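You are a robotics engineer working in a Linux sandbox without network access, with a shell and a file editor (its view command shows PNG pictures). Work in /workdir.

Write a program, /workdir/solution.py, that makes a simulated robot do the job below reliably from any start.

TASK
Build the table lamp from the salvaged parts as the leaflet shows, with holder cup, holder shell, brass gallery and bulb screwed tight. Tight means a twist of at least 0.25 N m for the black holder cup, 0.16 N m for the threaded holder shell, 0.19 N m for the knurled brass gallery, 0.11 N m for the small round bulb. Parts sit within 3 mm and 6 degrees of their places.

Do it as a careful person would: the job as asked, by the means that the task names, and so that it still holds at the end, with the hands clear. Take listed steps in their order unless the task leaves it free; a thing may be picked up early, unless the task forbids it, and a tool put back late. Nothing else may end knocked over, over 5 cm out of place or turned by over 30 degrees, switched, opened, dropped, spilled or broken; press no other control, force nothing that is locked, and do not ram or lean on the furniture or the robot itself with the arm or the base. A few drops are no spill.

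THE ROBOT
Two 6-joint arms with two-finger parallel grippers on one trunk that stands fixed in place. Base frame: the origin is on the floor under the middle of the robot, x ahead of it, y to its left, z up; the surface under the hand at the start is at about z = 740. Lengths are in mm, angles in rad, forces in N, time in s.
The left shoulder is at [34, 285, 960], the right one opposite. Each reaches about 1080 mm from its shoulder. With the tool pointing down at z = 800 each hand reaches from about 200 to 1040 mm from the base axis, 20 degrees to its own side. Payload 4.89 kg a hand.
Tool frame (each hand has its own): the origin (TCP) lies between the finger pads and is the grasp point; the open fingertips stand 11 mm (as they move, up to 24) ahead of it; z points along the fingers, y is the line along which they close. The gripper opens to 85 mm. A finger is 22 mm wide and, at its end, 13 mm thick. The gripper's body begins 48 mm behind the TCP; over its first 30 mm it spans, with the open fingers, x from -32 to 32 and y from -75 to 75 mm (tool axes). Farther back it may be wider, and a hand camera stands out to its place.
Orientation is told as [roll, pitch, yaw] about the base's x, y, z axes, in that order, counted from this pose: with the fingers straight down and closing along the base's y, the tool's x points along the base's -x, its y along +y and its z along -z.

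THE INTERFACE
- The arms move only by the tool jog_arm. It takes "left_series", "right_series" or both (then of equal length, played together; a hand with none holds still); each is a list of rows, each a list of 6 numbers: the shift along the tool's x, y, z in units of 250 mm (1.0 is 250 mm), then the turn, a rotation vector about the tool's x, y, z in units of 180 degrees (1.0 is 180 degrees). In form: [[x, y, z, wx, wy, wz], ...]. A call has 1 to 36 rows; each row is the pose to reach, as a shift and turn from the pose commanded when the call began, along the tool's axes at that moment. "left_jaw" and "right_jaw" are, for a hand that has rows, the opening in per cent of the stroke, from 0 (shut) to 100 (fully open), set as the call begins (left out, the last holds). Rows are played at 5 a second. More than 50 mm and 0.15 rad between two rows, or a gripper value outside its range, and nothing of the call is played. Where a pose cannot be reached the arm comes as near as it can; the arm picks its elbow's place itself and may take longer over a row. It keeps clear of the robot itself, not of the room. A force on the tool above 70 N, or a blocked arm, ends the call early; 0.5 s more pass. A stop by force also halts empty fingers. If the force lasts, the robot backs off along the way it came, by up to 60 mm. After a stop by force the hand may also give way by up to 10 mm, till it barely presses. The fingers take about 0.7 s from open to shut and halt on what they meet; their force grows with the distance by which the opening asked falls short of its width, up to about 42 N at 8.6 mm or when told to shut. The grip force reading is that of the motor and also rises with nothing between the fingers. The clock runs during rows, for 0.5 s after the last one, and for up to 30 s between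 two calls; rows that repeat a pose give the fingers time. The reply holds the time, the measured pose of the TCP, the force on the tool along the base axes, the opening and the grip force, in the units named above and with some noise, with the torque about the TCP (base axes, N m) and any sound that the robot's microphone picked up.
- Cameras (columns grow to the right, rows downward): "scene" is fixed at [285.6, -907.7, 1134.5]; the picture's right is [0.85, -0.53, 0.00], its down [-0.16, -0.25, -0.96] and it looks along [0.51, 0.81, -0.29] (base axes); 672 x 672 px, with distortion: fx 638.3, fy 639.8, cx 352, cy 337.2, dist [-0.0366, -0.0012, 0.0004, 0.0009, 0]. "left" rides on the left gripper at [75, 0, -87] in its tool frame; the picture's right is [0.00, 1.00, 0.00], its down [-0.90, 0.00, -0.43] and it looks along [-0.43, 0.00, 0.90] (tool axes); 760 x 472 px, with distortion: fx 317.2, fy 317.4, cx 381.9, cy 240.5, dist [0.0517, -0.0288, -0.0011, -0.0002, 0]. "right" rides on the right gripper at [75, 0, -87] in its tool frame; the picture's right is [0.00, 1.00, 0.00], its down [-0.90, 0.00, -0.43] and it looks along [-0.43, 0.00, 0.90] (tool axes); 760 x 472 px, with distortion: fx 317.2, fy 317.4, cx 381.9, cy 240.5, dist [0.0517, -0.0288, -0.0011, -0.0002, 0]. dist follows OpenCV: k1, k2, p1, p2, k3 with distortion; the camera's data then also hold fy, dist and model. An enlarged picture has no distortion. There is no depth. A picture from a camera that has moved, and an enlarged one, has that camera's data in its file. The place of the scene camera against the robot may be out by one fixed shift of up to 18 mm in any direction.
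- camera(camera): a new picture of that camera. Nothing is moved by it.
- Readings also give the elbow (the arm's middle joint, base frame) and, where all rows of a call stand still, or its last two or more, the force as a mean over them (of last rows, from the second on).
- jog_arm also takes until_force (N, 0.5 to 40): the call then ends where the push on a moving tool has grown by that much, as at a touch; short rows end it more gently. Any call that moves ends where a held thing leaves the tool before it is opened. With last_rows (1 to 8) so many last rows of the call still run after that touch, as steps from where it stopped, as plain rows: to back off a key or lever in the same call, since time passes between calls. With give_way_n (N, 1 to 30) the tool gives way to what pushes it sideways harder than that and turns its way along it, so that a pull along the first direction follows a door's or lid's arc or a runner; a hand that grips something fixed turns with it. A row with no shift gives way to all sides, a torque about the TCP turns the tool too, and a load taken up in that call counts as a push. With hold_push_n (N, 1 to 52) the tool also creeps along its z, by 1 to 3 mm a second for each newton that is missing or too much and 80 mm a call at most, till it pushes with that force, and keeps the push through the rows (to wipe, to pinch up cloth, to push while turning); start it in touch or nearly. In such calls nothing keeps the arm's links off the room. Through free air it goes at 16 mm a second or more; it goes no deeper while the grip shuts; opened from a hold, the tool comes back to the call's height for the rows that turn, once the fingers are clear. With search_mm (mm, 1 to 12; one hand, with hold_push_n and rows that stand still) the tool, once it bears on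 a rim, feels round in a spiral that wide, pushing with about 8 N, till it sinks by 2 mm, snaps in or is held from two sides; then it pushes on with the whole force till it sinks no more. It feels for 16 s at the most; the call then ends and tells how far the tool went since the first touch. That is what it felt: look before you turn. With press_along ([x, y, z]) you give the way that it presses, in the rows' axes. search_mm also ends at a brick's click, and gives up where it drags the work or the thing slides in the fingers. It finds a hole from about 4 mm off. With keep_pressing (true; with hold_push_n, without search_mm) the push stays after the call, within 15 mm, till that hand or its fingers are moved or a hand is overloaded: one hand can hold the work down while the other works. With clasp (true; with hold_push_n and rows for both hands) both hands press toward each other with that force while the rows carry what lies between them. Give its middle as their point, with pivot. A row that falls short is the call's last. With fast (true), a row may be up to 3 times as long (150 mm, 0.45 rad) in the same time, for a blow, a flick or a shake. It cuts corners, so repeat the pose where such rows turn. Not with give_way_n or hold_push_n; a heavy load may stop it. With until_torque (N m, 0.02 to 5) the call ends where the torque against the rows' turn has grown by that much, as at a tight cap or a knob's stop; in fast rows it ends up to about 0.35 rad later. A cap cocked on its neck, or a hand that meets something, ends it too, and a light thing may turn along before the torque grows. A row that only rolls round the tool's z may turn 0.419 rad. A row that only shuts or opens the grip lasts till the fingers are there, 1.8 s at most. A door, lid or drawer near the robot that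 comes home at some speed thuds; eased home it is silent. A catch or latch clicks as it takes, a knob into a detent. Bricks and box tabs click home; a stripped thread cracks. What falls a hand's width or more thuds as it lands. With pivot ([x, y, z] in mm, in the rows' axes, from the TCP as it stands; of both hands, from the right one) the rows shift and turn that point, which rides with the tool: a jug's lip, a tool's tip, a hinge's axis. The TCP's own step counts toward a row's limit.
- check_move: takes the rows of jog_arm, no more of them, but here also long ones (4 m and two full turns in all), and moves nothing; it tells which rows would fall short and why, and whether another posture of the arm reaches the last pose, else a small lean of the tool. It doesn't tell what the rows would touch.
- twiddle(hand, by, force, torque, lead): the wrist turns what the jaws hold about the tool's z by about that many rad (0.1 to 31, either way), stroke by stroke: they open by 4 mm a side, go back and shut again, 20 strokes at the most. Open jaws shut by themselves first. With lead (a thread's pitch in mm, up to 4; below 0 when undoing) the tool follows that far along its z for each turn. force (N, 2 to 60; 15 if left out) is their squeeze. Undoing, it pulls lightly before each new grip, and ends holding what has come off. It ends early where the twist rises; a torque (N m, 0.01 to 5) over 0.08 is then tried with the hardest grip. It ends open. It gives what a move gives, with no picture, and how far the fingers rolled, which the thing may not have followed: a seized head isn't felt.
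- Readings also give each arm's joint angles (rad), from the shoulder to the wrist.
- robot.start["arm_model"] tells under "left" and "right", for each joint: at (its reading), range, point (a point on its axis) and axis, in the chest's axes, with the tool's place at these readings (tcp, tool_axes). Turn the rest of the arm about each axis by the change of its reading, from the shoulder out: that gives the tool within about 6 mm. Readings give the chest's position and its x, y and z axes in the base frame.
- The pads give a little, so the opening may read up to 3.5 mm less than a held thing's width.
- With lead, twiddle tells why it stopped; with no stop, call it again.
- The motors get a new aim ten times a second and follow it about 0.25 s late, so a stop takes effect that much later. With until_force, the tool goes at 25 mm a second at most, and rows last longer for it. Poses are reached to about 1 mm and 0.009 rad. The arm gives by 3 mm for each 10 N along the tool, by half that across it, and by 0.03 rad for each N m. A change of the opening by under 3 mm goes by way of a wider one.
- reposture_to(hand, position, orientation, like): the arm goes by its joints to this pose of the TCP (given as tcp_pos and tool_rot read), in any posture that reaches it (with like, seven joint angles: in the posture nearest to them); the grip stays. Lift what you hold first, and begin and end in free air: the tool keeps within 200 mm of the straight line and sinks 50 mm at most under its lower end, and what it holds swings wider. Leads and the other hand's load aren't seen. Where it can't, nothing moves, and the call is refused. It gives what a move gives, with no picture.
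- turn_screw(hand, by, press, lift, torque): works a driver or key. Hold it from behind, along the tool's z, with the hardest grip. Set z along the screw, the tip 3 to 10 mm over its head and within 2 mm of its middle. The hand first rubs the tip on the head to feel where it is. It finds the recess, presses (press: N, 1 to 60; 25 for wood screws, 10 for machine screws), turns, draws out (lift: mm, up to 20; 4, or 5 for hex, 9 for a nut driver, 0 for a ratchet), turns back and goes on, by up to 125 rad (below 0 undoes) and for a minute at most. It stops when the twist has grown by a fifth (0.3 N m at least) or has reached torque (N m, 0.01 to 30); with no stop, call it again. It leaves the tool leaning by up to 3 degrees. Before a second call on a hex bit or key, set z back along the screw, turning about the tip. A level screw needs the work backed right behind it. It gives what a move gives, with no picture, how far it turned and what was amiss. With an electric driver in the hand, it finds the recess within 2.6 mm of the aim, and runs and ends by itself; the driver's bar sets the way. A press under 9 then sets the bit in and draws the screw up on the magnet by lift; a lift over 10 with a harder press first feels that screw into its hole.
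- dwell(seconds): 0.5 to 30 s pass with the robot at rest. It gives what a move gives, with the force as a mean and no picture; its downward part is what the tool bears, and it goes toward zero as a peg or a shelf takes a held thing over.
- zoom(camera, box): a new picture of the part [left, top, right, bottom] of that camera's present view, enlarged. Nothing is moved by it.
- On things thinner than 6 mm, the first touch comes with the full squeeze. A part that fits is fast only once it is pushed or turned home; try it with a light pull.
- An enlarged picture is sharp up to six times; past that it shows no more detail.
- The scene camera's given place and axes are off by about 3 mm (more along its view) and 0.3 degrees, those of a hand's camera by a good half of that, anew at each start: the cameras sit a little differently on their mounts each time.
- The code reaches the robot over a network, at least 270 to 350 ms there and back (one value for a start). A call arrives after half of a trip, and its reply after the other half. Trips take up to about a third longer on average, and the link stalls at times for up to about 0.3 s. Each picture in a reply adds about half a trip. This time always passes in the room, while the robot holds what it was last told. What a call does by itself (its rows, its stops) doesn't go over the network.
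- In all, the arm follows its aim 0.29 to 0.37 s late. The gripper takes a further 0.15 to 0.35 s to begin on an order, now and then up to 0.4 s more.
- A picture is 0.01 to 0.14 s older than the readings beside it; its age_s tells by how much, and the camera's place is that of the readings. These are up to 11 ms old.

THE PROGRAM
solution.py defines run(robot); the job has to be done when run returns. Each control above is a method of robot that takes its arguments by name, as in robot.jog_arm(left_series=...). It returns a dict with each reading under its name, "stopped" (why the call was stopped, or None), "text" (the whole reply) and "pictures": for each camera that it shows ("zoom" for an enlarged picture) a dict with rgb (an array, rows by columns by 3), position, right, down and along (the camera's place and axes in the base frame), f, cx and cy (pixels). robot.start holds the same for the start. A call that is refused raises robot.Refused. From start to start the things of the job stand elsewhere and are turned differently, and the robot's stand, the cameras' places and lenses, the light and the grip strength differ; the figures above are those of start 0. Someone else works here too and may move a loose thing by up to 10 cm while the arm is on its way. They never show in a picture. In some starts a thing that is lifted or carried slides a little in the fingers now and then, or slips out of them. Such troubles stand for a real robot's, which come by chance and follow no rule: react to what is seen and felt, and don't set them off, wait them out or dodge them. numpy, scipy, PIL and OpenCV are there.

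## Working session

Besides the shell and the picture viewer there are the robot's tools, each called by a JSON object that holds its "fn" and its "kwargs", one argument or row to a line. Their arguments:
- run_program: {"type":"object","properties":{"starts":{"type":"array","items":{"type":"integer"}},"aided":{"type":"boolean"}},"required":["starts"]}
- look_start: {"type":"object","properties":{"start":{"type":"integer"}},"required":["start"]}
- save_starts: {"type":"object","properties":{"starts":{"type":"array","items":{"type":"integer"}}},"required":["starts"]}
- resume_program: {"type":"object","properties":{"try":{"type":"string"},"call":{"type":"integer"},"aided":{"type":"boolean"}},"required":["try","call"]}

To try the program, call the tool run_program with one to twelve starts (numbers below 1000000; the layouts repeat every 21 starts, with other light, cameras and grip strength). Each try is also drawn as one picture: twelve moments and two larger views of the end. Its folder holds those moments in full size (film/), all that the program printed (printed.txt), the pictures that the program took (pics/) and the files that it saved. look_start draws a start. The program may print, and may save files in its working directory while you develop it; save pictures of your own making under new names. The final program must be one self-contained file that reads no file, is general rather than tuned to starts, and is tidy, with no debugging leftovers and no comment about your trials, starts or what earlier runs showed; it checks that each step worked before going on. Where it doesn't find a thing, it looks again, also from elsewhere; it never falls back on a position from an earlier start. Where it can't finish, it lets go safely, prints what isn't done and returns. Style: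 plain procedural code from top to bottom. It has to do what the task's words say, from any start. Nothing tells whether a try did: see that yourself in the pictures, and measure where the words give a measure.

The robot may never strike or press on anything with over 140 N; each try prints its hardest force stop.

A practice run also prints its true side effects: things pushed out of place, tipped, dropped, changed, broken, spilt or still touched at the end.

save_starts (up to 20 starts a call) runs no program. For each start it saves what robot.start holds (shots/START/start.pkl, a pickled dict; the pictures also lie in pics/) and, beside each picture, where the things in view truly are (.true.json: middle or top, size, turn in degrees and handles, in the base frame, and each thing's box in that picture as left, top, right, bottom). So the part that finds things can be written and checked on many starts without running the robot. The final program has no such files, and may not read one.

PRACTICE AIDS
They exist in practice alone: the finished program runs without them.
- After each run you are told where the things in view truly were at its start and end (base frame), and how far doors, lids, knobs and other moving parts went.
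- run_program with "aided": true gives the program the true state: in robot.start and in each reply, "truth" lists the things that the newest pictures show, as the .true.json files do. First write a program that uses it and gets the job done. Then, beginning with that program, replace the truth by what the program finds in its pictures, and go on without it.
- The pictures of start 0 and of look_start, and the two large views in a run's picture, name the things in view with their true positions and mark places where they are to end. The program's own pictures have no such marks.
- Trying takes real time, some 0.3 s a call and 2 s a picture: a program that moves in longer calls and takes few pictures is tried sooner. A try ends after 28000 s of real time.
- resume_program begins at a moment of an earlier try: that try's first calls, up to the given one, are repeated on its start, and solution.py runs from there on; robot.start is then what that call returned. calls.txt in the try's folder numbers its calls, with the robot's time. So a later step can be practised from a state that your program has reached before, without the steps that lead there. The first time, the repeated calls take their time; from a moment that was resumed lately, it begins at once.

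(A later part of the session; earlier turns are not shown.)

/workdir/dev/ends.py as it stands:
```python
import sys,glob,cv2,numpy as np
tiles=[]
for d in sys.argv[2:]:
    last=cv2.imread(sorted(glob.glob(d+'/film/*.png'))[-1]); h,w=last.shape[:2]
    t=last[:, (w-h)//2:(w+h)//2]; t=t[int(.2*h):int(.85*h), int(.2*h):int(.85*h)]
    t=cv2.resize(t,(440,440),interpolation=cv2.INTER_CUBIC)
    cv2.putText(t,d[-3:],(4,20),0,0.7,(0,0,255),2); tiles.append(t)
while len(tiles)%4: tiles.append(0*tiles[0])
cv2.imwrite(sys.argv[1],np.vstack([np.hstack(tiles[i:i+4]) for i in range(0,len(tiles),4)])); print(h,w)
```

{"fn": "run_program", "kwargs": {
  "starts": [714,716,719,721,724,725,727,728,730,731,733,734]
}}

```text
start 714: the program ran to its end; ended at 1074 s after 524 calls; force stops 0; side effects: none; picture: runs/039_start714/film.png
truly, at the start (base frame, mm): cast iron lamp base middle [823.0, -72.0, 816.0], turned -95.0 degrees; brass foot cup middle [749.0, 319.0, 746.0], turned 39.0 degrees; turned oak barrel middle [665.0, -306.0, 752.0], turned 100.0 degrees; brown reel insulator middle [726.0, 192.0, 754.0], turned -59.0 degrees; white porcelain disc middle [725.0, -197.0, 747.0], turned -7.0 degrees; green glazed ball middle [618.0, -41.0, 754.0], turned 66.0 degrees; brass neck sleeve middle [651.0, -177.0, 747.0], turned -59.0 degrees; porcelain holder insert middle [816.0, -354.0, 753.0], turned -23.0 degrees; cream glass shade middle [701.0, -484.0, 780.0], turned -121.0 degrees; black holder cup middle [778.0, -278.0, 754.0], turned 74.0 degrees; threaded holder shell middle [854.0, 147.0, 759.0], turned -60.0 degrees; knurled brass gallery middle [904.0, -454.0, 748.0], turned 14.0 degrees; small round bulb middle [711.0, -22.0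, 776.0], turned 88.0 degrees
truly, at the end (base frame, mm): cast iron lamp base middle [823.0, -68.0, 816.0], turned -101.0 degrees; brass foot cup middle [821.0, -68.0, 768.0], turned 73.0 degrees; turned oak barrel middle [821.0, -67.0, 786.0], turned 95.0 degrees; brown reel insulator middle [822.0, -67.0, 812.0], turned -62.0 degrees; white porcelain disc middle [822.0, -67.0, 833.0], turned -12.0 degrees; green glazed ball middle [821.0, -67.0, 854.0], turned 60.0 degrees; brass neck sleeve middle [822.0, -67.0, 875.0], turned -64.0 degrees; porcelain holder insert middle [821.0, -67.0, 905.0], turned -38.0 degrees; cream glass shade middle [821.0, -66.0, 969.0], turned -121.0 degrees; black holder cup middle [821.0, -67.0, 896.0], turned 29.0 degrees; threaded holder shell middle [821.0, -67.0, 923.0], turned -78.0 degrees; knurled brass gallery middle [821.0, -67.0, 927.0], turned 175.0 degrees; small round bulb middle [821.0, -67.0, 957.0], turned 83.0 degrees
The holder cup is screwed home; the twist reads 0.32 N m.
The shell is screwed home; the twist reads 0.25 N m.
The gallery is screwed home; the twist reads 0.23 N m.
The bulb is screwed home; the twist reads 0.16 N m.
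The lamp is built.

start 716: the program ran to its end; ended at 1389 s after 662 calls; force stops 0; side effects: none; picture: runs/039_start716/film.png
truly, at the start (base frame, mm): cast iron lamp base middle [840.0, -153.0, 816.0], turned -106.0 degrees; brass foot cup middle [602.0, -87.0, 746.0], turned 43.0 degrees; turned oak barrel middle [844.0, -507.0, 752.0], turned 137.0 degrees; brown reel insulator middle [828.0, 136.0, 754.0], turned -65.0 degrees; white porcelain disc middle [857.0, -417.0, 747.0], turned -78.0 degrees; green glazed ball middle [688.0, -36.0, 754.0], turned 101.0 degrees; brass neck sleeve middle [710.0, -172.0, 747.0], turned 128.0 degrees; porcelain holder insert middle [660.0, -403.0, 753.0], turned -114.0 degrees; cream glass shade middle [630.0, -261.0, 780.0], turned -58.0 degrees; black holder cup middle [737.0, -285.0, 754.0], turned 102.0 degrees; threaded holder shell middle [707.0, 196.0, 759.0], turned -85.0 degrees; knurled brass gallery middle [742.0, -547.0, 748.0], turned 150.0 degrees; small round bulb middle [719.0, 42.0, 776.0], turned 19.0 degrees
truly, at the end (base frame, mm): cast iron lamp base middle [840.0, -153.0, 816.0], turned -107.0 degrees; brass foot cup middle [838.0, -152.0, 768.0], turned 62.0 degrees; turned oak barrel middle [838.0, -152.0, 786.0], turned 138.0 degrees; brown reel insulator middle [838.0, -152.0, 812.0], turned -65.0 degrees; white porcelain disc middle [838.0, -152.0, 833.0], turned -79.0 degrees; green glazed ball middle [839.0, -152.0, 854.0], turned 100.0 degrees; brass neck sleeve middle [839.0, -152.0, 875.0], turned 127.0 degrees; cream glass shade middle [839.0, -151.0, 969.0], turned -39.0 degrees; black holder cup middle [838.0, -152.0, 896.0], turned 60.0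 degrees; threaded holder shell middle [838.0, -152.0, 923.0], turned -101.0 degrees; knurled brass gallery middle [838.0, -152.0, 927.0], turned -37.0 degrees; small round bulb middle [838.0, -152.0, 957.0], turned 21.0 degrees
The holder cup is screwed home; the twist reads 0.37 N m.
The shell is screwed home; the twist reads 0.33 N m.
The gallery is screwed home; the twist reads 0.27 N m.
The bulb is screwed home; the twist reads 0.14 N m.
Trouble: the shade slipped out of the fingers
The lamp is built.

start 719: the program ran to its end; ended at 1198 s after 580 calls; force stops 0; side effects: none; picture: runs/039_start719/film.png
truly, at the start (base frame, mm): cast iron lamp base middle [854.0, 57.0, 816.0], turned -10.0 degrees; brass foot cup middle [851.0, 322.0, 746.0], turned 125.0 degrees; turned oak barrel middle [841.0, -173.0, 752.0], turned -110.0 degrees; brown reel insulator middle [634.0, 414.0, 754.0], turned -46.0 degrees; white porcelain disc middle [667.0, -149.0, 747.0], turned 23.0 degrees; green glazed ball middle [738.0, 71.0, 754.0], turned 90.0 degrees; brass neck sleeve middle [692.0, 324.0, 747.0], turned 124.0 degrees; porcelain holder insert middle [597.0, -18.0, 753.0], turned 64.0 degrees; cream glass shade middle [709.0, -308.0, 780.0], turned -50.0 degrees; black holder cup middle [916.0, -78.0, 754.0], turned -162.0 degrees; threaded holder shell middle [675.0, 146.0, 759.0], turned -170.0 degrees; knurled brass gallery middle [818.0, -93.0, 748.0], turned 13.0 degrees; small round bulb middle [693.0, 253.0, 776.0], turned 27.0 degrees; wooden bulb stand middle [880.0, 190.0, 751.0], turned -90.0 degrees
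truly, at the end (base frame, mm): cast iron lamp base middle [815.0, 75.0, 816.0], turned -5.0 degrees; brass foot cup middle [814.0, 74.0, 768.0], turned 124.0 degrees; turned oak barrel middle [815.0, 73.0, 786.0], turned -109.0 degrees; brown reel insulator middle [815.0, 74.0, 812.0], turned -47.0 degrees; white porcelain disc middle [814.0, 73.0, 833.0], turned 22.0 degrees; green glazed ball middle [815.0, 73.0, 854.0], turned 30.0 degrees; brass neck sleeve middle [815.0, 73.0, 875.0], turned 124.0 degrees; cream glass shade middle [814.0, 74.0, 969.0], turned -50.0 degrees; black holder cup middle [815.0, 73.0, 896.0], turned 162.0 degrees; threaded holder shell middle [815.0, 73.0, 923.0], turned -178.0 degrees; knurled brass gallery middle [815.0, 73.0, 927.0], turned -179.0 degrees; small round bulb middle [815.0, 73.0, 957.0], turned 26.0 degrees
The holder cup is screwed home; the twist reads 0.36 N m.
The shell is screwed home; the twist reads 0.25 N m.
The gallery is screwed home; the twist reads 0.28 N m.
The bulb is screwed home; the twist reads 0.20 N m.
The lamp is built.

start 721: the program ran to its end; ended at 1531 s after 696 calls; force stops 0; side effects: none; picture: runs/039_start721/film.png
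truly, at the start (base frame, mm): cast iron lamp base middle [856.0, 96.0, 816.0], turned -77.0 degrees; brass foot cup middle [749.0, 244.0, 746.0], turned -141.0 degrees; turned oak barrel middle [704.0, -227.0, 752.0], turned -141.0 degrees; brown reel insulator middle [892.0, 435.0, 754.0], turned -87.0 degrees; white porcelain disc middle [1024.0, 24.0, 747.0], turned -51.0 degrees; green glazed ball middle [1025.0, -69.0, 754.0], turned -136.0 degrees; brass neck sleeve middle [729.0, -43.0, 747.0], turned 51.0 degrees; porcelain holder insert middle [861.0, -229.0, 753.0], turned 80.0 degrees; cream glass shade middle [928.0, -85.0, 780.0], turned -22.0 degrees; black holder cup middle [793.0, -308.0, 754.0], turned -20.0 degrees; threaded holder shell middle [735.0, 363.0, 759.0], turned 22.0 degrees; knurled brass gallery middle [790.0, -177.0, 748.0], turned -4.0 degrees; small round bulb middle [927.0, 258.0, 776.0], turned -118.0 degrees
truly, at the end (base frame, mm): cast iron lamp base middle [836.0, 104.0, 816.0], turned -79.0 degrees; brass foot cup middle [833.0, 105.0, 768.0], turned -171.0 degrees; turned oak barrel middle [834.0, 104.0, 786.0], turned -141.0 degrees; brown reel insulator middle [833.0, 104.0, 812.0], turned -98.0 degrees; white porcelain disc middle [834.0, 104.0, 833.0], turned -47.0 degrees; green glazed ball middle [834.0, 104.0, 854.0], turned -136.0 degrees; brass neck sleeve middle [833.0, 105.0, 875.0], turned 51.0 degrees; cream glass shade middle [834.0, 104.0, 969.0], turned -27.0 degrees; black holder cup middle [834.0, 104.0, 896.0], turned -108.0 degrees; threaded holder shell middle [834.0, 104.0, 923.0], turned 15.0 degrees; knurled brass gallery middle [834.0, 104.0, 927.0], turned 164.0 degrees; small round bulb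 middle [834.0, 104.0, 957.0], turned -119.0 degrees
The holder cup is screwed home; the twist reads 0.31 N m.
Trouble: the insert slipped out of the fingers
The shell is screwed home; the twist reads 0.24 N m.
The gallery is screwed home; the twist reads 0.30 N m.
The bulb is screwed home; the twist reads 0.19 N m.
The lamp is built.

start 724: the program ran to its end; ended at 1137 s after 540 calls; force stops 0; side effects: none; picture: runs/039_start724/film.png
truly, at the start (base frame, mm): cast iron lamp base middle [823.0, 47.0, 816.0], turned 11.0 degrees; brass foot cup middle [652.0, 117.0, 746.0], turned -104.0 degrees; turned oak barrel middle [680.0, -168.0, 752.0], turned 87.0 degrees; brown reel insulator middle [835.0, 185.0, 754.0], turned -137.0 degrees; white porcelain disc middle [807.0, -301.0, 747.0], turned -53.0 degrees; green glazed ball middle [739.0, 245.0, 754.0], turned 178.0 degrees; brass neck sleeve middle [888.0, 314.0, 747.0], turned -148.0 degrees; porcelain holder insert middle [718.0, -245.0, 753.0], turned -2.0 degrees; cream glass shade middle [890.0, -278.0, 780.0], turned -65.0 degrees; black holder cup middle [914.0, -86.0, 754.0], turned 29.0 degrees; threaded holder shell middle [680.0, 355.0, 759.0], turned 73.0 degrees; knurled brass gallery middle [695.0, -19.0, 748.0], turned -75.0 degrees; small round bulb middle [966.0, 92.0, 776.0], turned 138.0 degrees
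truly, at the end (base frame, mm): cast iron lamp base middle [801.0, 43.0, 816.0], turned 11.0 degrees; brass foot cup middle [801.0, 42.0, 768.0], turned -114.0 degrees; turned oak barrel middle [801.0, 42.0, 786.0], turned 89.0 degrees; brown reel insulator middle [802.0, 42.0, 812.0], turned -137.0 degrees; white porcelain disc middle [800.0, 42.0, 833.0], turned -53.0 degrees; green glazed ball middle [801.0, 41.0, 854.0], turned 178.0 degrees; brass neck sleeve middle [801.0, 41.0, 875.0], turned -148.0 degrees; cream glass shade middle [801.0, 41.0, 969.0], turned -75.0 degrees; black holder cup middle [801.0, 41.0, 896.0], turned 2.0 degrees; threaded holder shell middle [801.0, 41.0, 923.0], turned 73.0 degrees; knurled brass gallery middle [801.0, 41.0, 927.0], turned 100.0 degrees; small round bulb middle [801.0, 41.0, 957.0], turned 137.0 degrees
The holder cup is screwed home; the twist reads 0.30 N m.
The shell is screwed home; the twist reads 0.27 N m.
The gallery is screwed home; the twist reads 0.27 N m.
The bulb is screwed home; the twist reads 0.18 N m.
The lamp is built.

start 725: the program ran to its end; ended at 1120 s after 543 calls; force stops 0; side effects: none; picture: runs/039_start725/film.png
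truly, at the start (base frame, mm): cast iron lamp base middle [795.0, -39.0, 816.0], turned 173.0 degrees; brass foot cup middle [649.0, 241.0, 746.0], turned -86.0 degrees; turned oak barrel middle [679.0, -383.0, 752.0], turned 177.0 degrees; brown reel insulator middle [710.0, 125.0, 754.0], turned 122.0 degrees; white porcelain disc middle [664.0, -154.0, 747.0], turned 75.0 degrees; green glazed ball middle [631.0, 143.0, 754.0], turned -136.0 degrees; brass neck sleeve middle [608.0, 43.0, 747.0], turned 80.0 degrees; porcelain holder insert middle [633.0, -231.0, 753.0], turned -60.0 degrees; cream glass shade middle [761.0, -392.0, 780.0], turned 36.0 degrees; black holder cup middle [858.0, -249.0, 754.0], turned 65.0 degrees; threaded holder shell middle [763.0, 266.0, 759.0], turned 13.0 degrees; knurled brass gallery middle [717.0, -268.0, 748.0], turned 98.0 degrees; small round bulb middle [885.0, 193.0, 776.0], turned 141.0 degrees; wooden bulb stand middle [880.0, 90.0, 751.0], turned -90.0 degrees
truly, at the end (base frame, mm): cast iron lamp base middle [796.0, -38.0, 816.0], turned 174.0 degrees; brass foot cup middle [796.0, -37.0, 768.0], turned -85.0 degrees; turned oak barrel middle [796.0, -36.0, 786.0], turned 179.0 degrees; brown reel insulator middle [796.0, -37.0, 812.0], turned 124.0 degrees; white porcelain disc middle [796.0, -37.0, 833.0], turned 75.0 degrees; green glazed ball middle [796.0, -37.0, 854.0], turned -135.0 degrees; brass neck sleeve middle [796.0, -37.0, 875.0], turned 81.0 degrees; cream glass shade middle [796.0, -37.0, 969.0], turned 36.0 degrees; black holder cup middle [796.0, -36.0, 896.0], turned 26.0 degrees; threaded holder shell middle [796.0, -36.0, 923.0], turned 0.0 degrees; knurled brass gallery middle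 [796.0, -36.0, 927.0], turned -96.0 degrees; small round bulb middle [796.0, -36.0, 957.0], turned 146.0 degrees
The holder cup is screwed home; the twist reads 0.32 N m.
The shell is screwed home; the twist reads 0.27 N m.
The gallery is screwed home; the twist reads 0.32 N m.
The bulb is screwed home; the twist reads 0.17 N m.
The lamp is built.

start 727: the program ran to its end; ended at 1116 s after 561 calls; force stops 0; side effects: none; picture: runs/039_start727/film.png
truly, at the start (base frame, mm): cast iron lamp base middle [692.0, -70.0, 816.0], turned -90.0 degrees; brass foot cup middle [578.0, -194.0, 746.0], turned 171.0 degrees; turned oak barrel middle [896.0, -204.0, 752.0], turned -107.0 degrees; brown reel insulator middle [824.0, -62.0, 754.0], turned 115.0 degrees; white porcelain disc middle [627.0, 107.0, 747.0], turned 51.0 degrees; green glazed ball middle [751.0, 147.0, 754.0], turned 127.0 degrees; brass neck sleeve middle [604.0, 47.0, 747.0], turned 61.0 degrees; porcelain holder insert middle [653.0, -174.0, 753.0], turned -84.0 degrees; cream glass shade middle [737.0, -229.0, 780.0], turned -24.0 degrees; black holder cup middle [619.0, -303.0, 754.0], turned 80.0 degrees; threaded holder shell middle [793.0, 319.0, 759.0], turned -110.0 degrees; knurled brass gallery middle [672.0, -435.0, 748.0], turned -13.0 degrees; small round bulb middle [823.0, 197.0, 776.0], turned 2.0 degrees; wooden bulb stand middle [830.0, 90.0, 751.0], turned -90.0 degrees
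truly, at the end (base frame, mm): cast iron lamp base middle [692.0, -70.0, 816.0], turned -90.0 degrees; brass foot cup middle [690.0, -69.0, 768.0], turned 171.0 degrees; turned oak barrel middle [690.0, -69.0, 786.0], turned -112.0 degrees; brown reel insulator middle [690.0, -71.0, 812.0], turned 115.0 degrees; white porcelain disc middle [691.0, -70.0, 833.0], turned 50.0 degrees; green glazed ball middle [691.0, -70.0, 854.0], turned 127.0 degrees; brass neck sleeve middle [689.0, -70.0, 875.0], turned 60.0 degrees; cream glass shade middle [691.0, -70.0, 969.0], turned -24.0 degrees; black holder cup middle [690.0, -70.0, 896.0], turned 35.0 degrees; threaded holder shell middle [690.0, -70.0, 923.0], turned -126.0 degrees; knurled brass gallery middle [690.0, -70.0, 927.0], turned 158.0 degrees; small round bulb middle [690.0, -70.0, 957.0], turned -5.0 degrees
The holder cup is screwed home; the twist reads 0.38 N m.
The shell is screwed home; the twist reads 0.28 N m.
The gallery is screwed home; the twist reads 0.30 N m.
The bulb is screwed home; the twist reads 0.20 N m.
The lamp is built.

start 728: the program ran to its end; ended at 603 s after 275 calls; force stops 0; side effects: lamp reel broken; picture: runs/039_start728/film.png
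truly, at the start (base frame, mm): cast iron lamp base middle [757.0, -26.0, 816.0], turned -176.0 degrees; brass foot cup middle [703.0, 227.0, 746.0], turned 62.0 degrees; turned oak barrel middle [777.0, -193.0, 752.0], turned -90.0 degrees; brown reel insulator middle [607.0, 28.0, 754.0], turned -56.0 degrees; white porcelain disc middle [909.0, 2.0, 747.0], turned -98.0 degrees; green glazed ball middle [819.0, 312.0, 754.0], turned 16.0 degrees; brass neck sleeve middle [756.0, 82.0, 747.0], turned -63.0 degrees; porcelain holder insert middle [637.0, -396.0, 753.0], turned 131.0 degrees; cream glass shade middle [898.0, -134.0, 780.0], turned 42.0 degrees; black holder cup middle [642.0, -98.0, 754.0], turned -121.0 degrees; threaded holder shell middle [623.0, 174.0, 759.0], turned -95.0 degrees; knurled brass gallery middle [688.0, -246.0, 748.0], turned -48.0 degrees; small round bulb middle [739.0, 341.0, 776.0], turned -103.0 degrees; wooden bulb stand middle [880.0, 140.0, 751.0], turned -90.0 degrees
truly, at the end (base frame, mm): cast iron lamp base middle [757.0, -26.0, 816.0], turned -176.0 degrees; brass foot cup middle [757.0, -24.0, 768.0], turned -28.0 degrees; turned oak barrel middle [756.0, -23.0, 786.0], turned -89.0 degrees; brown reel insulator middle [5811.0, -1605.0, -60008.0], turned 162.0 degrees; white porcelain disc middle [909.0, 2.0, 747.0], turned -98.0 degrees; green glazed ball middle [819.0, 312.0, 754.0], turned 16.0 degrees; brass neck sleeve middle [756.0, 82.0, 747.0], turned -63.0 degrees; porcelain holder insert middle [637.0, -396.0, 753.0], turned 131.0 degrees; cream glass shade middle [898.0, -134.0, 780.0], turned 42.0 degrees; black holder cup middle [642.0, -98.0, 754.0], turned -121.0 degrees; threaded holder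 shell middle [623.0, 174.0, 759.0], turned -95.0 degrees; knurled brass gallery middle [688.0, -246.0, 748.0], turned -48.0 degrees; small round bulb middle [739.0, 341.0, 776.0], turned -103.0 degrees
Trouble: the reel slipped out of the fingers
Stopped: can't find the reel
Not done: reel, disc, ball, sleeve, holder cup, insert, shell, gallery, bulb, shade

start 730: the program ran to its end; ended at 1226 s after 563 calls; force stops 0; side effects: none; picture: runs/039_start730/film.png
truly, at the start (base frame, mm): cast iron lamp base middle [881.0, -97.0, 816.0], turned 33.0 degrees; brass foot cup middle [871.0, 288.0, 746.0], turned -91.0 degrees; turned oak barrel middle [795.0, -427.0, 752.0], turned -175.0 degrees; brown reel insulator middle [746.0, 68.0, 754.0], turned -58.0 degrees; white porcelain disc middle [791.0, -310.0, 747.0], turned -8.0 degrees; green glazed ball middle [808.0, 181.0, 754.0], turned 63.0 degrees; brass neck sleeve middle [931.0, 223.0, 747.0], turned 155.0 degrees; porcelain holder insert middle [1091.0, -368.0, 753.0], turned 161.0 degrees; cream glass shade middle [854.0, -537.0, 780.0], turned 43.0 degrees; black holder cup middle [738.0, -65.0, 754.0], turned -86.0 degrees; threaded holder shell middle [733.0, 253.0, 759.0], turned -66.0 degrees; knurled brass gallery middle [970.0, -256.0, 748.0], turned -90.0 degrees; small round bulb middle [982.0, 134.0, 776.0], turned 139.0 degrees
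truly, at the end (base frame, mm): cast iron lamp base middle [830.0, -103.0, 816.0], turned 34.0 degrees; brass foot cup middle [830.0, -105.0, 768.0], turned -89.0 degrees; turned oak barrel middle [831.0, -105.0, 786.0], turned -156.0 degrees; brown reel insulator middle [830.0, -105.0, 812.0], turned -59.0 degrees; white porcelain disc middle [830.0, -104.0, 833.0], turned 1.0 degrees; green glazed ball middle [830.0, -105.0, 854.0], turned 63.0 degrees; brass neck sleeve middle [830.0, -104.0, 875.0], turned 154.0 degrees; cream glass shade middle [831.0, -104.0, 969.0], turned 47.0 degrees; black holder cup middle [831.0, -105.0, 896.0], turned -127.0 degrees; threaded holder shell middle [831.0, -105.0, 923.0], turned -159.0 degrees; knurled brass gallery middle [831.0, -105.0, 927.0], turned 76.0 degrees; small round bulb middle [831.0, -105.0, 957.0], turned 137.0 degrees
The holder cup is screwed home; the twist reads 0.33 N m.
The shell is screwed home; the twist reads 0.31 N m.
The gallery is screwed home; the twist reads 0.30 N m.
The bulb is screwed home; the twist reads 0.16 N m.
The lamp is built.

start 731: the program ran to its end; ended at 1104 s after 566 calls; force stops 0; side effects: none; picture: runs/039_start731/film.png
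truly, at the start (base frame, mm): cast iron lamp base middle [766.0, -179.0, 816.0], turned -43.0 degrees; brass foot cup middle [711.0, 278.0, 746.0], turned -14.0 degrees; turned oak barrel middle [664.0, -388.0, 752.0], turned -62.0 degrees; brown reel insulator middle [776.0, 4.0, 754.0], turned 47.0 degrees; white porcelain disc middle [1037.0, -355.0, 747.0], turned 168.0 degrees; green glazed ball middle [678.0, 97.0, 754.0], turned 35.0 degrees; brass neck sleeve middle [804.0, 154.0, 747.0], turned -58.0 degrees; porcelain holder insert middle [727.0, -311.0, 753.0], turned -80.0 degrees; cream glass shade middle [869.0, -342.0, 780.0], turned 0.0 degrees; black holder cup middle [924.0, -218.0, 754.0], turned 128.0 degrees; threaded holder shell middle [864.0, 338.0, 759.0], turned 122.0 degrees; knurled brass gallery middle [740.0, -433.0, 748.0], turned -173.0 degrees; small round bulb middle [937.0, 68.0, 776.0], turned -144.0 degrees; wooden bulb stand middle [895.0, 51.0, 751.0], turned -65.0 degrees
truly, at the end (base frame, mm): cast iron lamp base middle [766.0, -177.0, 816.0], turned -44.0 degrees; brass foot cup middle [765.0, -179.0, 768.0], turned -15.0 degrees; turned oak barrel middle [764.0, -178.0, 786.0], turned -73.0 degrees; brown reel insulator middle [764.0, -178.0, 812.0], turned 47.0 degrees; white porcelain disc middle [764.0, -179.0, 833.0], turned 166.0 degrees; green glazed ball middle [765.0, -179.0, 854.0], turned 36.0 degrees; brass neck sleeve middle [764.0, -180.0, 875.0], turned -19.0 degrees; cream glass shade middle [764.0, -179.0, 969.0], turned 0.0 degrees; black holder cup middle [764.0, -179.0, 896.0], turned 92.0 degrees; threaded holder shell middle [764.0, -179.0, 923.0], turned 130.0 degrees; knurled brass gallery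 middle [764.0, -179.0, 927.0], turned -5.0 degrees; small round bulb middle [764.0, -179.0, 957.0], turned -157.0 degrees
The holder cup is screwed home; the twist reads 0.32 N m.
The shell is screwed home; the twist reads 0.27 N m.
The gallery is screwed home; the twist reads 0.26 N m.
The bulb is screwed home; the twist reads 0.17 N m.
The lamp is built.

start 733: the program ran to its end; ended at 1153 s after 561 calls; force stops 0; side effects: none; picture: runs/039_start733/film.png
truly, at the start (base frame, mm): cast iron lamp base middle [696.0, -45.0, 816.0], turned 3.0 degrees; brass foot cup middle [674.0, -245.0, 746.0], turned -108.0 degrees; turned oak barrel middle [947.0, -57.0, 752.0], turned 127.0 degrees; brown reel insulator middle [870.0, -68.0, 754.0], turned -73.0 degrees; white porcelain disc middle [749.0, -462.0, 747.0], turned 10.0 degrees; green glazed ball middle [805.0, 71.0, 754.0], turned 157.0 degrees; brass neck sleeve middle [991.0, 140.0, 747.0], turned -83.0 degrees; porcelain holder insert middle [737.0, -173.0, 753.0], turned -50.0 degrees; cream glass shade middle [885.0, -174.0, 780.0], turned 80.0 degrees; black holder cup middle [864.0, -265.0, 754.0], turned -91.0 degrees; threaded holder shell middle [862.0, 228.0, 759.0], turned 102.0 degrees; knurled brass gallery middle [780.0, -335.0, 748.0], turned 109.0 degrees; small round bulb middle [701.0, 71.0, 776.0], turned 155.0 degrees
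truly, at the end (base frame, mm): cast iron lamp base middle [695.0, -46.0, 816.0], turned 2.0 degrees; brass foot cup middle [696.0, -47.0, 768.0], turned -111.0 degrees; turned oak barrel middle [696.0, -47.0, 786.0], turned 129.0 degrees; brown reel insulator middle [696.0, -48.0, 812.0], turned -74.0 degrees; white porcelain disc middle [695.0, -48.0, 833.0], turned 12.0 degrees; green glazed ball middle [696.0, -48.0, 854.0], turned 164.0 degrees; brass neck sleeve middle [696.0, -47.0, 875.0], turned -80.0 degrees; cream glass shade middle [696.0, -47.0, 969.0], turned 80.0 degrees; black holder cup middle [695.0, -48.0, 896.0], turned -130.0 degrees; threaded holder shell middle [695.0, -48.0, 923.0], turned 89.0 degrees; knurled brass gallery middle [695.0, -48.0, 927.0], turned -80.0 degrees; small round bulb middle [695.0, -48.0, 957.0], turned 153.0 degrees
The holder cup is screwed home; the twist reads 0.33 N m.
The shell is screwed home; the twist reads 0.27 N m.
The gallery is screwed home; the twist reads 0.28 N m.
The bulb is screwed home; the twist reads 0.19 N m.
The lamp is built.

start 734: the program ran to its end; ended at 1356 s after 669 calls; force stops 0; side effects: none; picture: runs/039_start734/film.png
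truly, at the start (base frame, mm): cast iron lamp base middle [702.0, -142.0, 816.0], turned -176.0 degrees; brass foot cup middle [589.0, 44.0, 746.0], turned -138.0 degrees; turned oak barrel middle [751.0, -331.0, 752.0], turned -145.0 degrees; brown reel insulator middle [747.0, 153.0, 754.0], turned -53.0 degrees; white porcelain disc middle [671.0, 50.0, 747.0], turned -25.0 degrees; green glazed ball middle [867.0, -50.0, 754.0], turned -148.0 degrees; brass neck sleeve middle [573.0, 230.0, 747.0], turned -52.0 degrees; porcelain holder insert middle [845.0, -260.0, 753.0], turned -19.0 degrees; cream glass shade middle [872.0, -132.0, 780.0], turned 104.0 degrees; black holder cup middle [589.0, -199.0, 754.0], turned -78.0 degrees; threaded holder shell middle [801.0, 246.0, 759.0], turned -67.0 degrees; knurled brass gallery middle [866.0, -335.0, 748.0], turned 78.0 degrees; small round bulb middle [778.0, -26.0, 776.0], turned 88.0 degrees; wooden bulb stand middle [830.0, 90.0, 751.0], turned -90.0 degrees
truly, at the end (base frame, mm): cast iron lamp base middle [702.0, -142.0, 816.0], turned -176.0 degrees; brass foot cup middle [702.0, -140.0, 768.0], turned -144.0 degrees; turned oak barrel middle [701.0, -140.0, 786.0], turned -152.0 degrees; brown reel insulator middle [702.0, -140.0, 812.0], turned -65.0 degrees; white porcelain disc middle [702.0, -139.0, 833.0], turned -25.0 degrees; green glazed ball middle [701.0, -141.0, 854.0], turned -148.0 degrees; brass neck sleeve middle [701.0, -141.0, 875.0], turned -47.0 degrees; cream glass shade middle [702.0, -139.0, 969.0], turned 104.0 degrees; black holder cup middle [702.0, -140.0, 896.0], turned -103.0 degrees; threaded holder shell middle [702.0, -140.0, 923.0], turned -69.0 degrees; knurled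 brass gallery middle [702.0, -140.0, 927.0], turned -110.0 degrees; small round bulb middle [702.0, -140.0, 957.0], turned 88.0 degrees
Trouble: the reel slipped out of the fingers
The holder cup is screwed home; the twist reads 0.31 N m.
The shell is screwed home; the twist reads 0.24 N m.
The gallery is screwed home; the twist reads 0.33 N m.
The bulb is screwed home; the twist reads 0.21 N m.
The lamp is built.
```

```bash
cd /workdir && python3 dev/ends.py pics/x.png runs/039_* && for d in runs/039_*; do cmp solution.py $d/solution.py; done; grep -n "#" solution.py | grep -v "# -----" | cut -c1-125; grep -n "open(\|truth\|pickle" solution.py; grep -n -i "thud\|left the\|leaves\|slip" runs/039_start728/calls.txt | cut -c1-260 | head; awk '{print}' runs/039_start728/calls.txt | sed -n '100,112p' | cut -c1-170; ls runs/039_start728/film
```

```text
400 640
23:# The parts in the leaflet's order. All are round; outline lists (radius, height) from the bottom up.
24:# width: what the jaws read on it. tips: how far over its bottom the fingertips end, upright and tilted.
25:# tilts: the hand's tilts that clear the rod. entry, rest, seat: heights over the table at which its
26:# bottom meets the lamp, may be let go and is home. turns: the length of its thread.
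27:# mark: colour, radius and height of a ring that tells its top from its bottom. lying: its lean on its side.
28:# torque: the twist that makes it tight and the one to aim for, in N m.
64:SEATED = 2.0   # a part that is seen to sit higher than its resting height by this much is set on anew
92:# What the program knows as it goes along.
94:reading = {}       # the newest readings
95:mount_error = {hand: np.zeros(6) for hand in HANDS}   # each hand camera's shift and turn on its mount
96:table_tint = {}    # the table's colour in each hand camera
97:spots = {}         # the bottom's middle of the base and of each part that is still loose
98:doubtful = set()   # the loose parts that have moved, and so may have fallen over
99:ruled_out = {name: [] for name in PARTS}   # spots where a closer look didn't show the part
100:built = []         # the parts that are on the lamp
101:turned = {}        # how many turns each threaded part has made
102:clutter = []       # other things on the table, as posts
103:load = {}          # what is being carried: hand, name, width, tilt; its bottom's offset and shape in the tool frame
360:table_room = np.zeros(GRID.shape[:2])   # each cell's distance from the table's edge and the clutter
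100 238.5 s jog_arm
101 238.9 s camera
102 242.5 s jog_arm
103 242.8 s zoom
104 244.2 s jog_arm
105 246.5 s jog_arm
106 247.7 s jog_arm
107 248.9 s jog_arm
108 251.3 s jog_arm
109 253.3 s jog_arm
110 255.7 s jog_arm
111 257.3 s jog_arm
112 258.5 s jog_arm
00_0s.png
01_27s.png
02_44s.png
03_68s.png
04_126s.png
05_174s.png
06_208s.png
07_260s.png
08_334s.png
09_419s.png
10_495s.png
11_603s.png
```

View /workdir/pics/x.png

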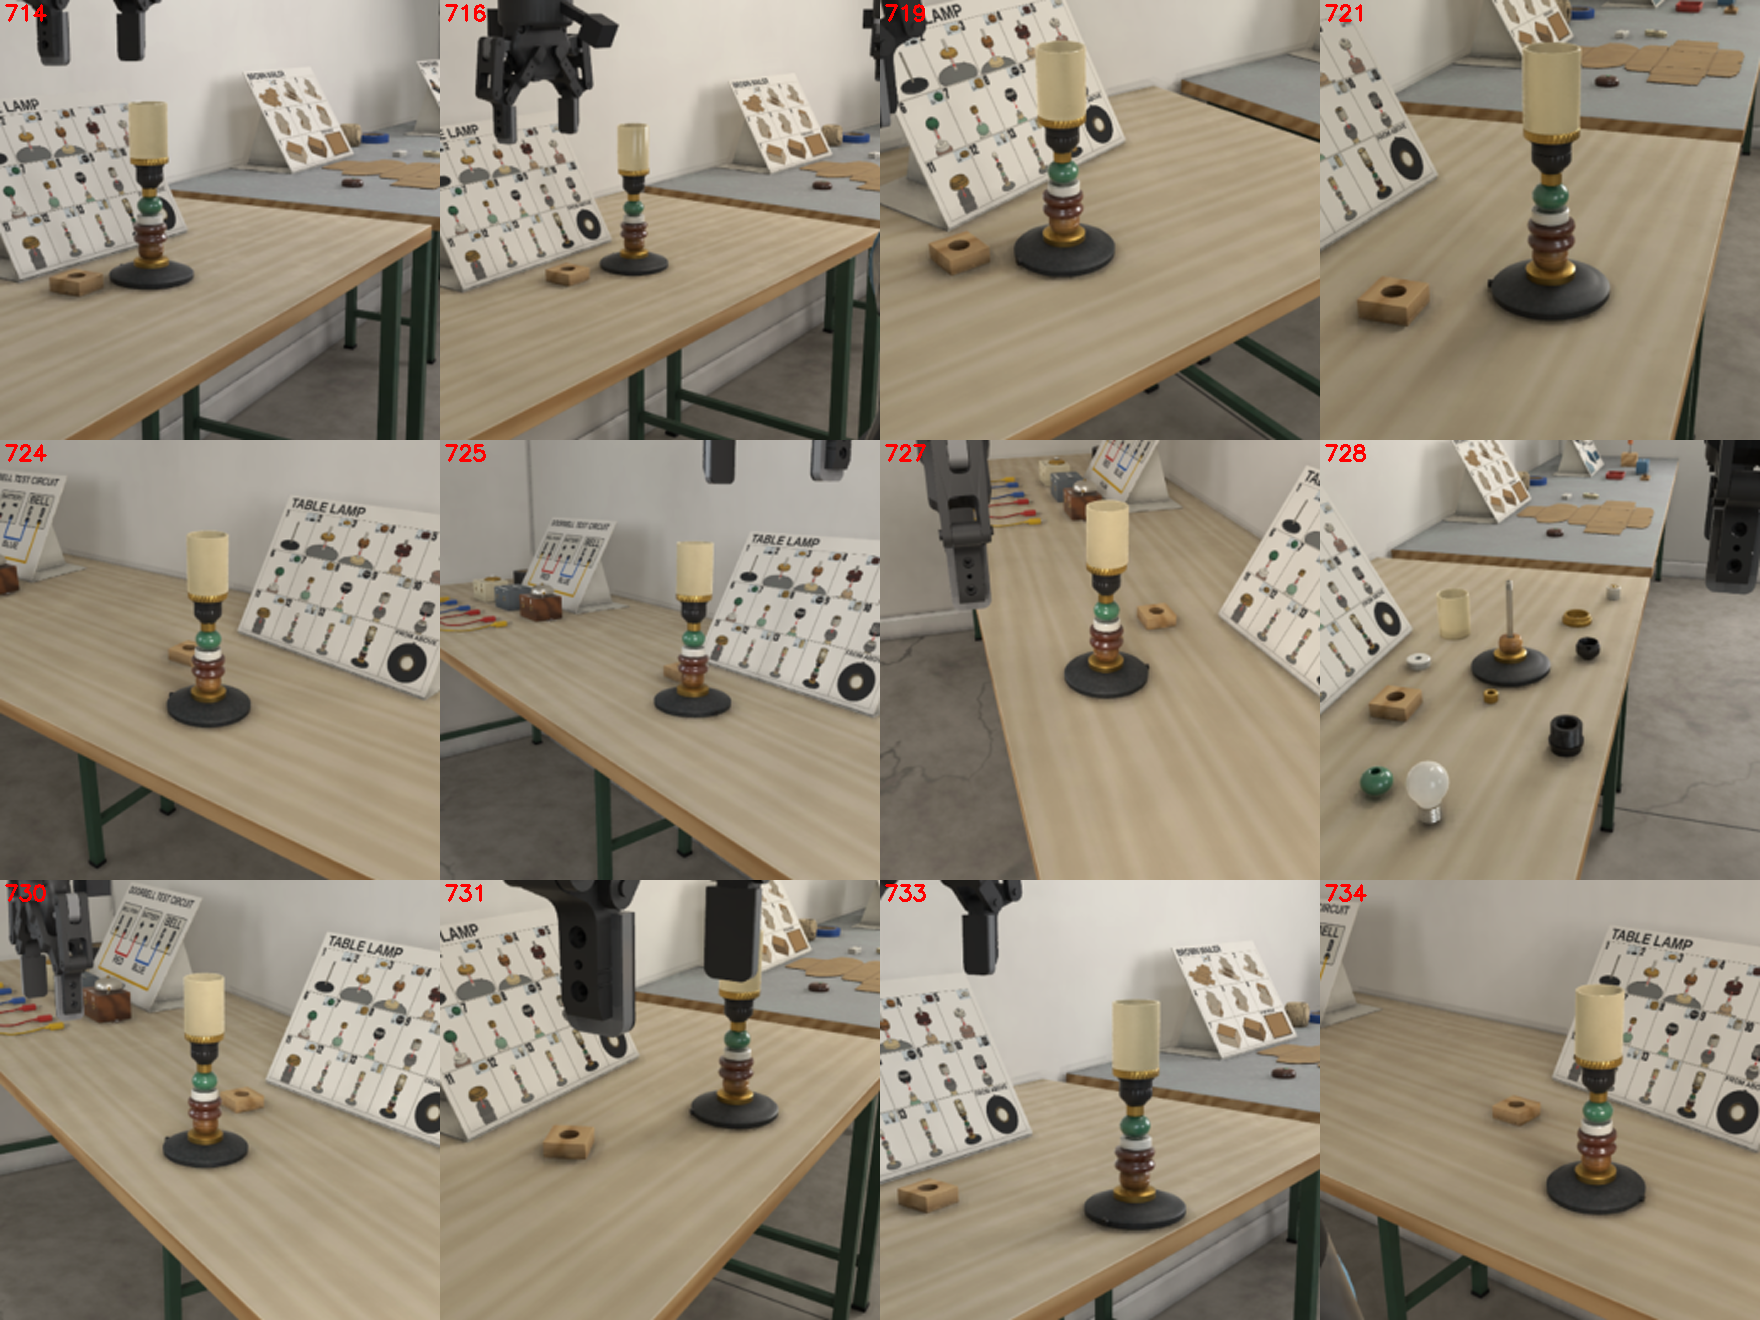

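View /workdir/runs/039_start728/film.png

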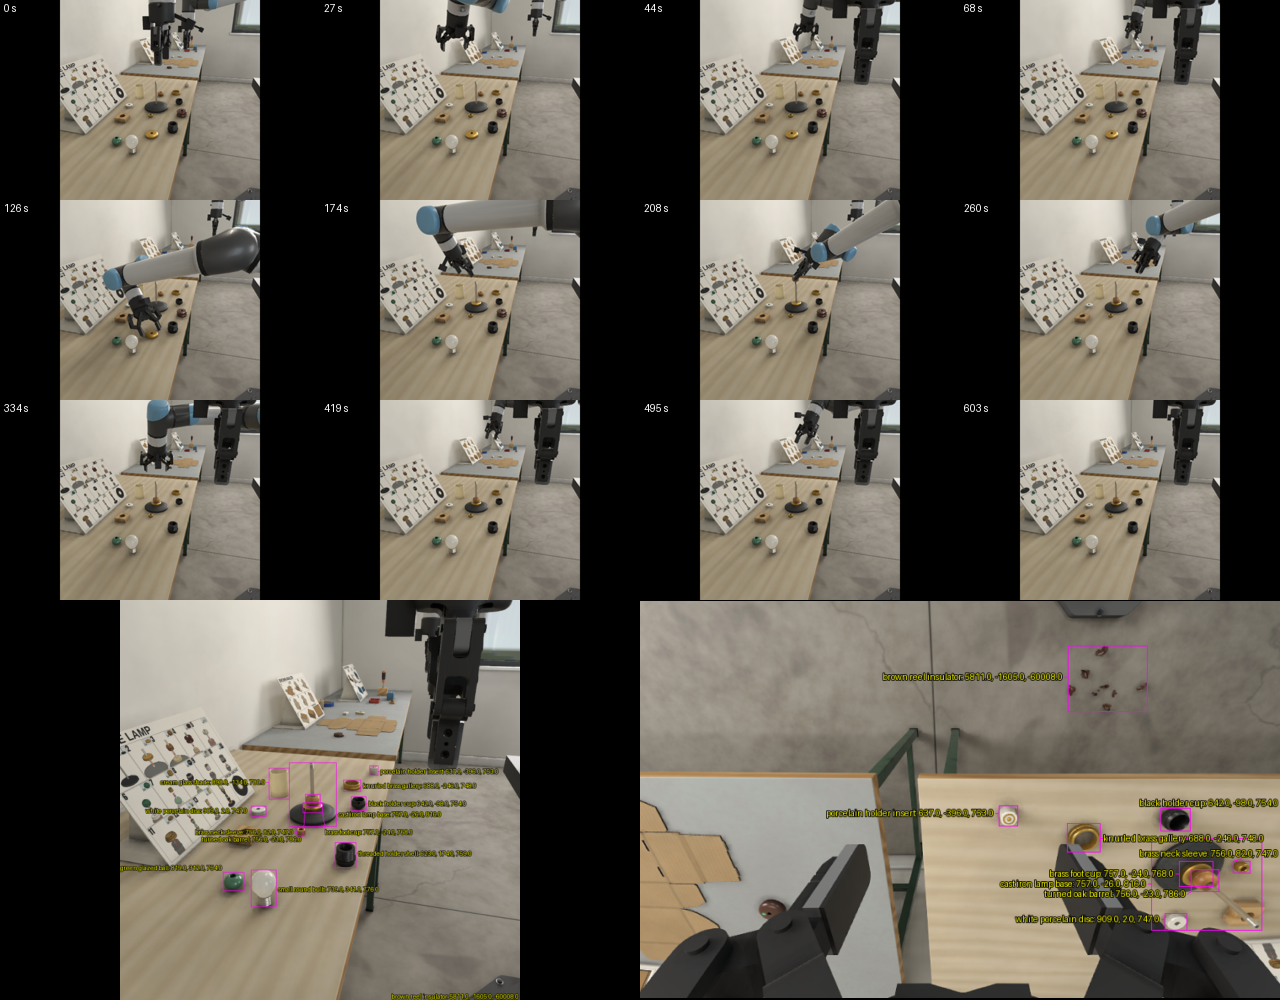

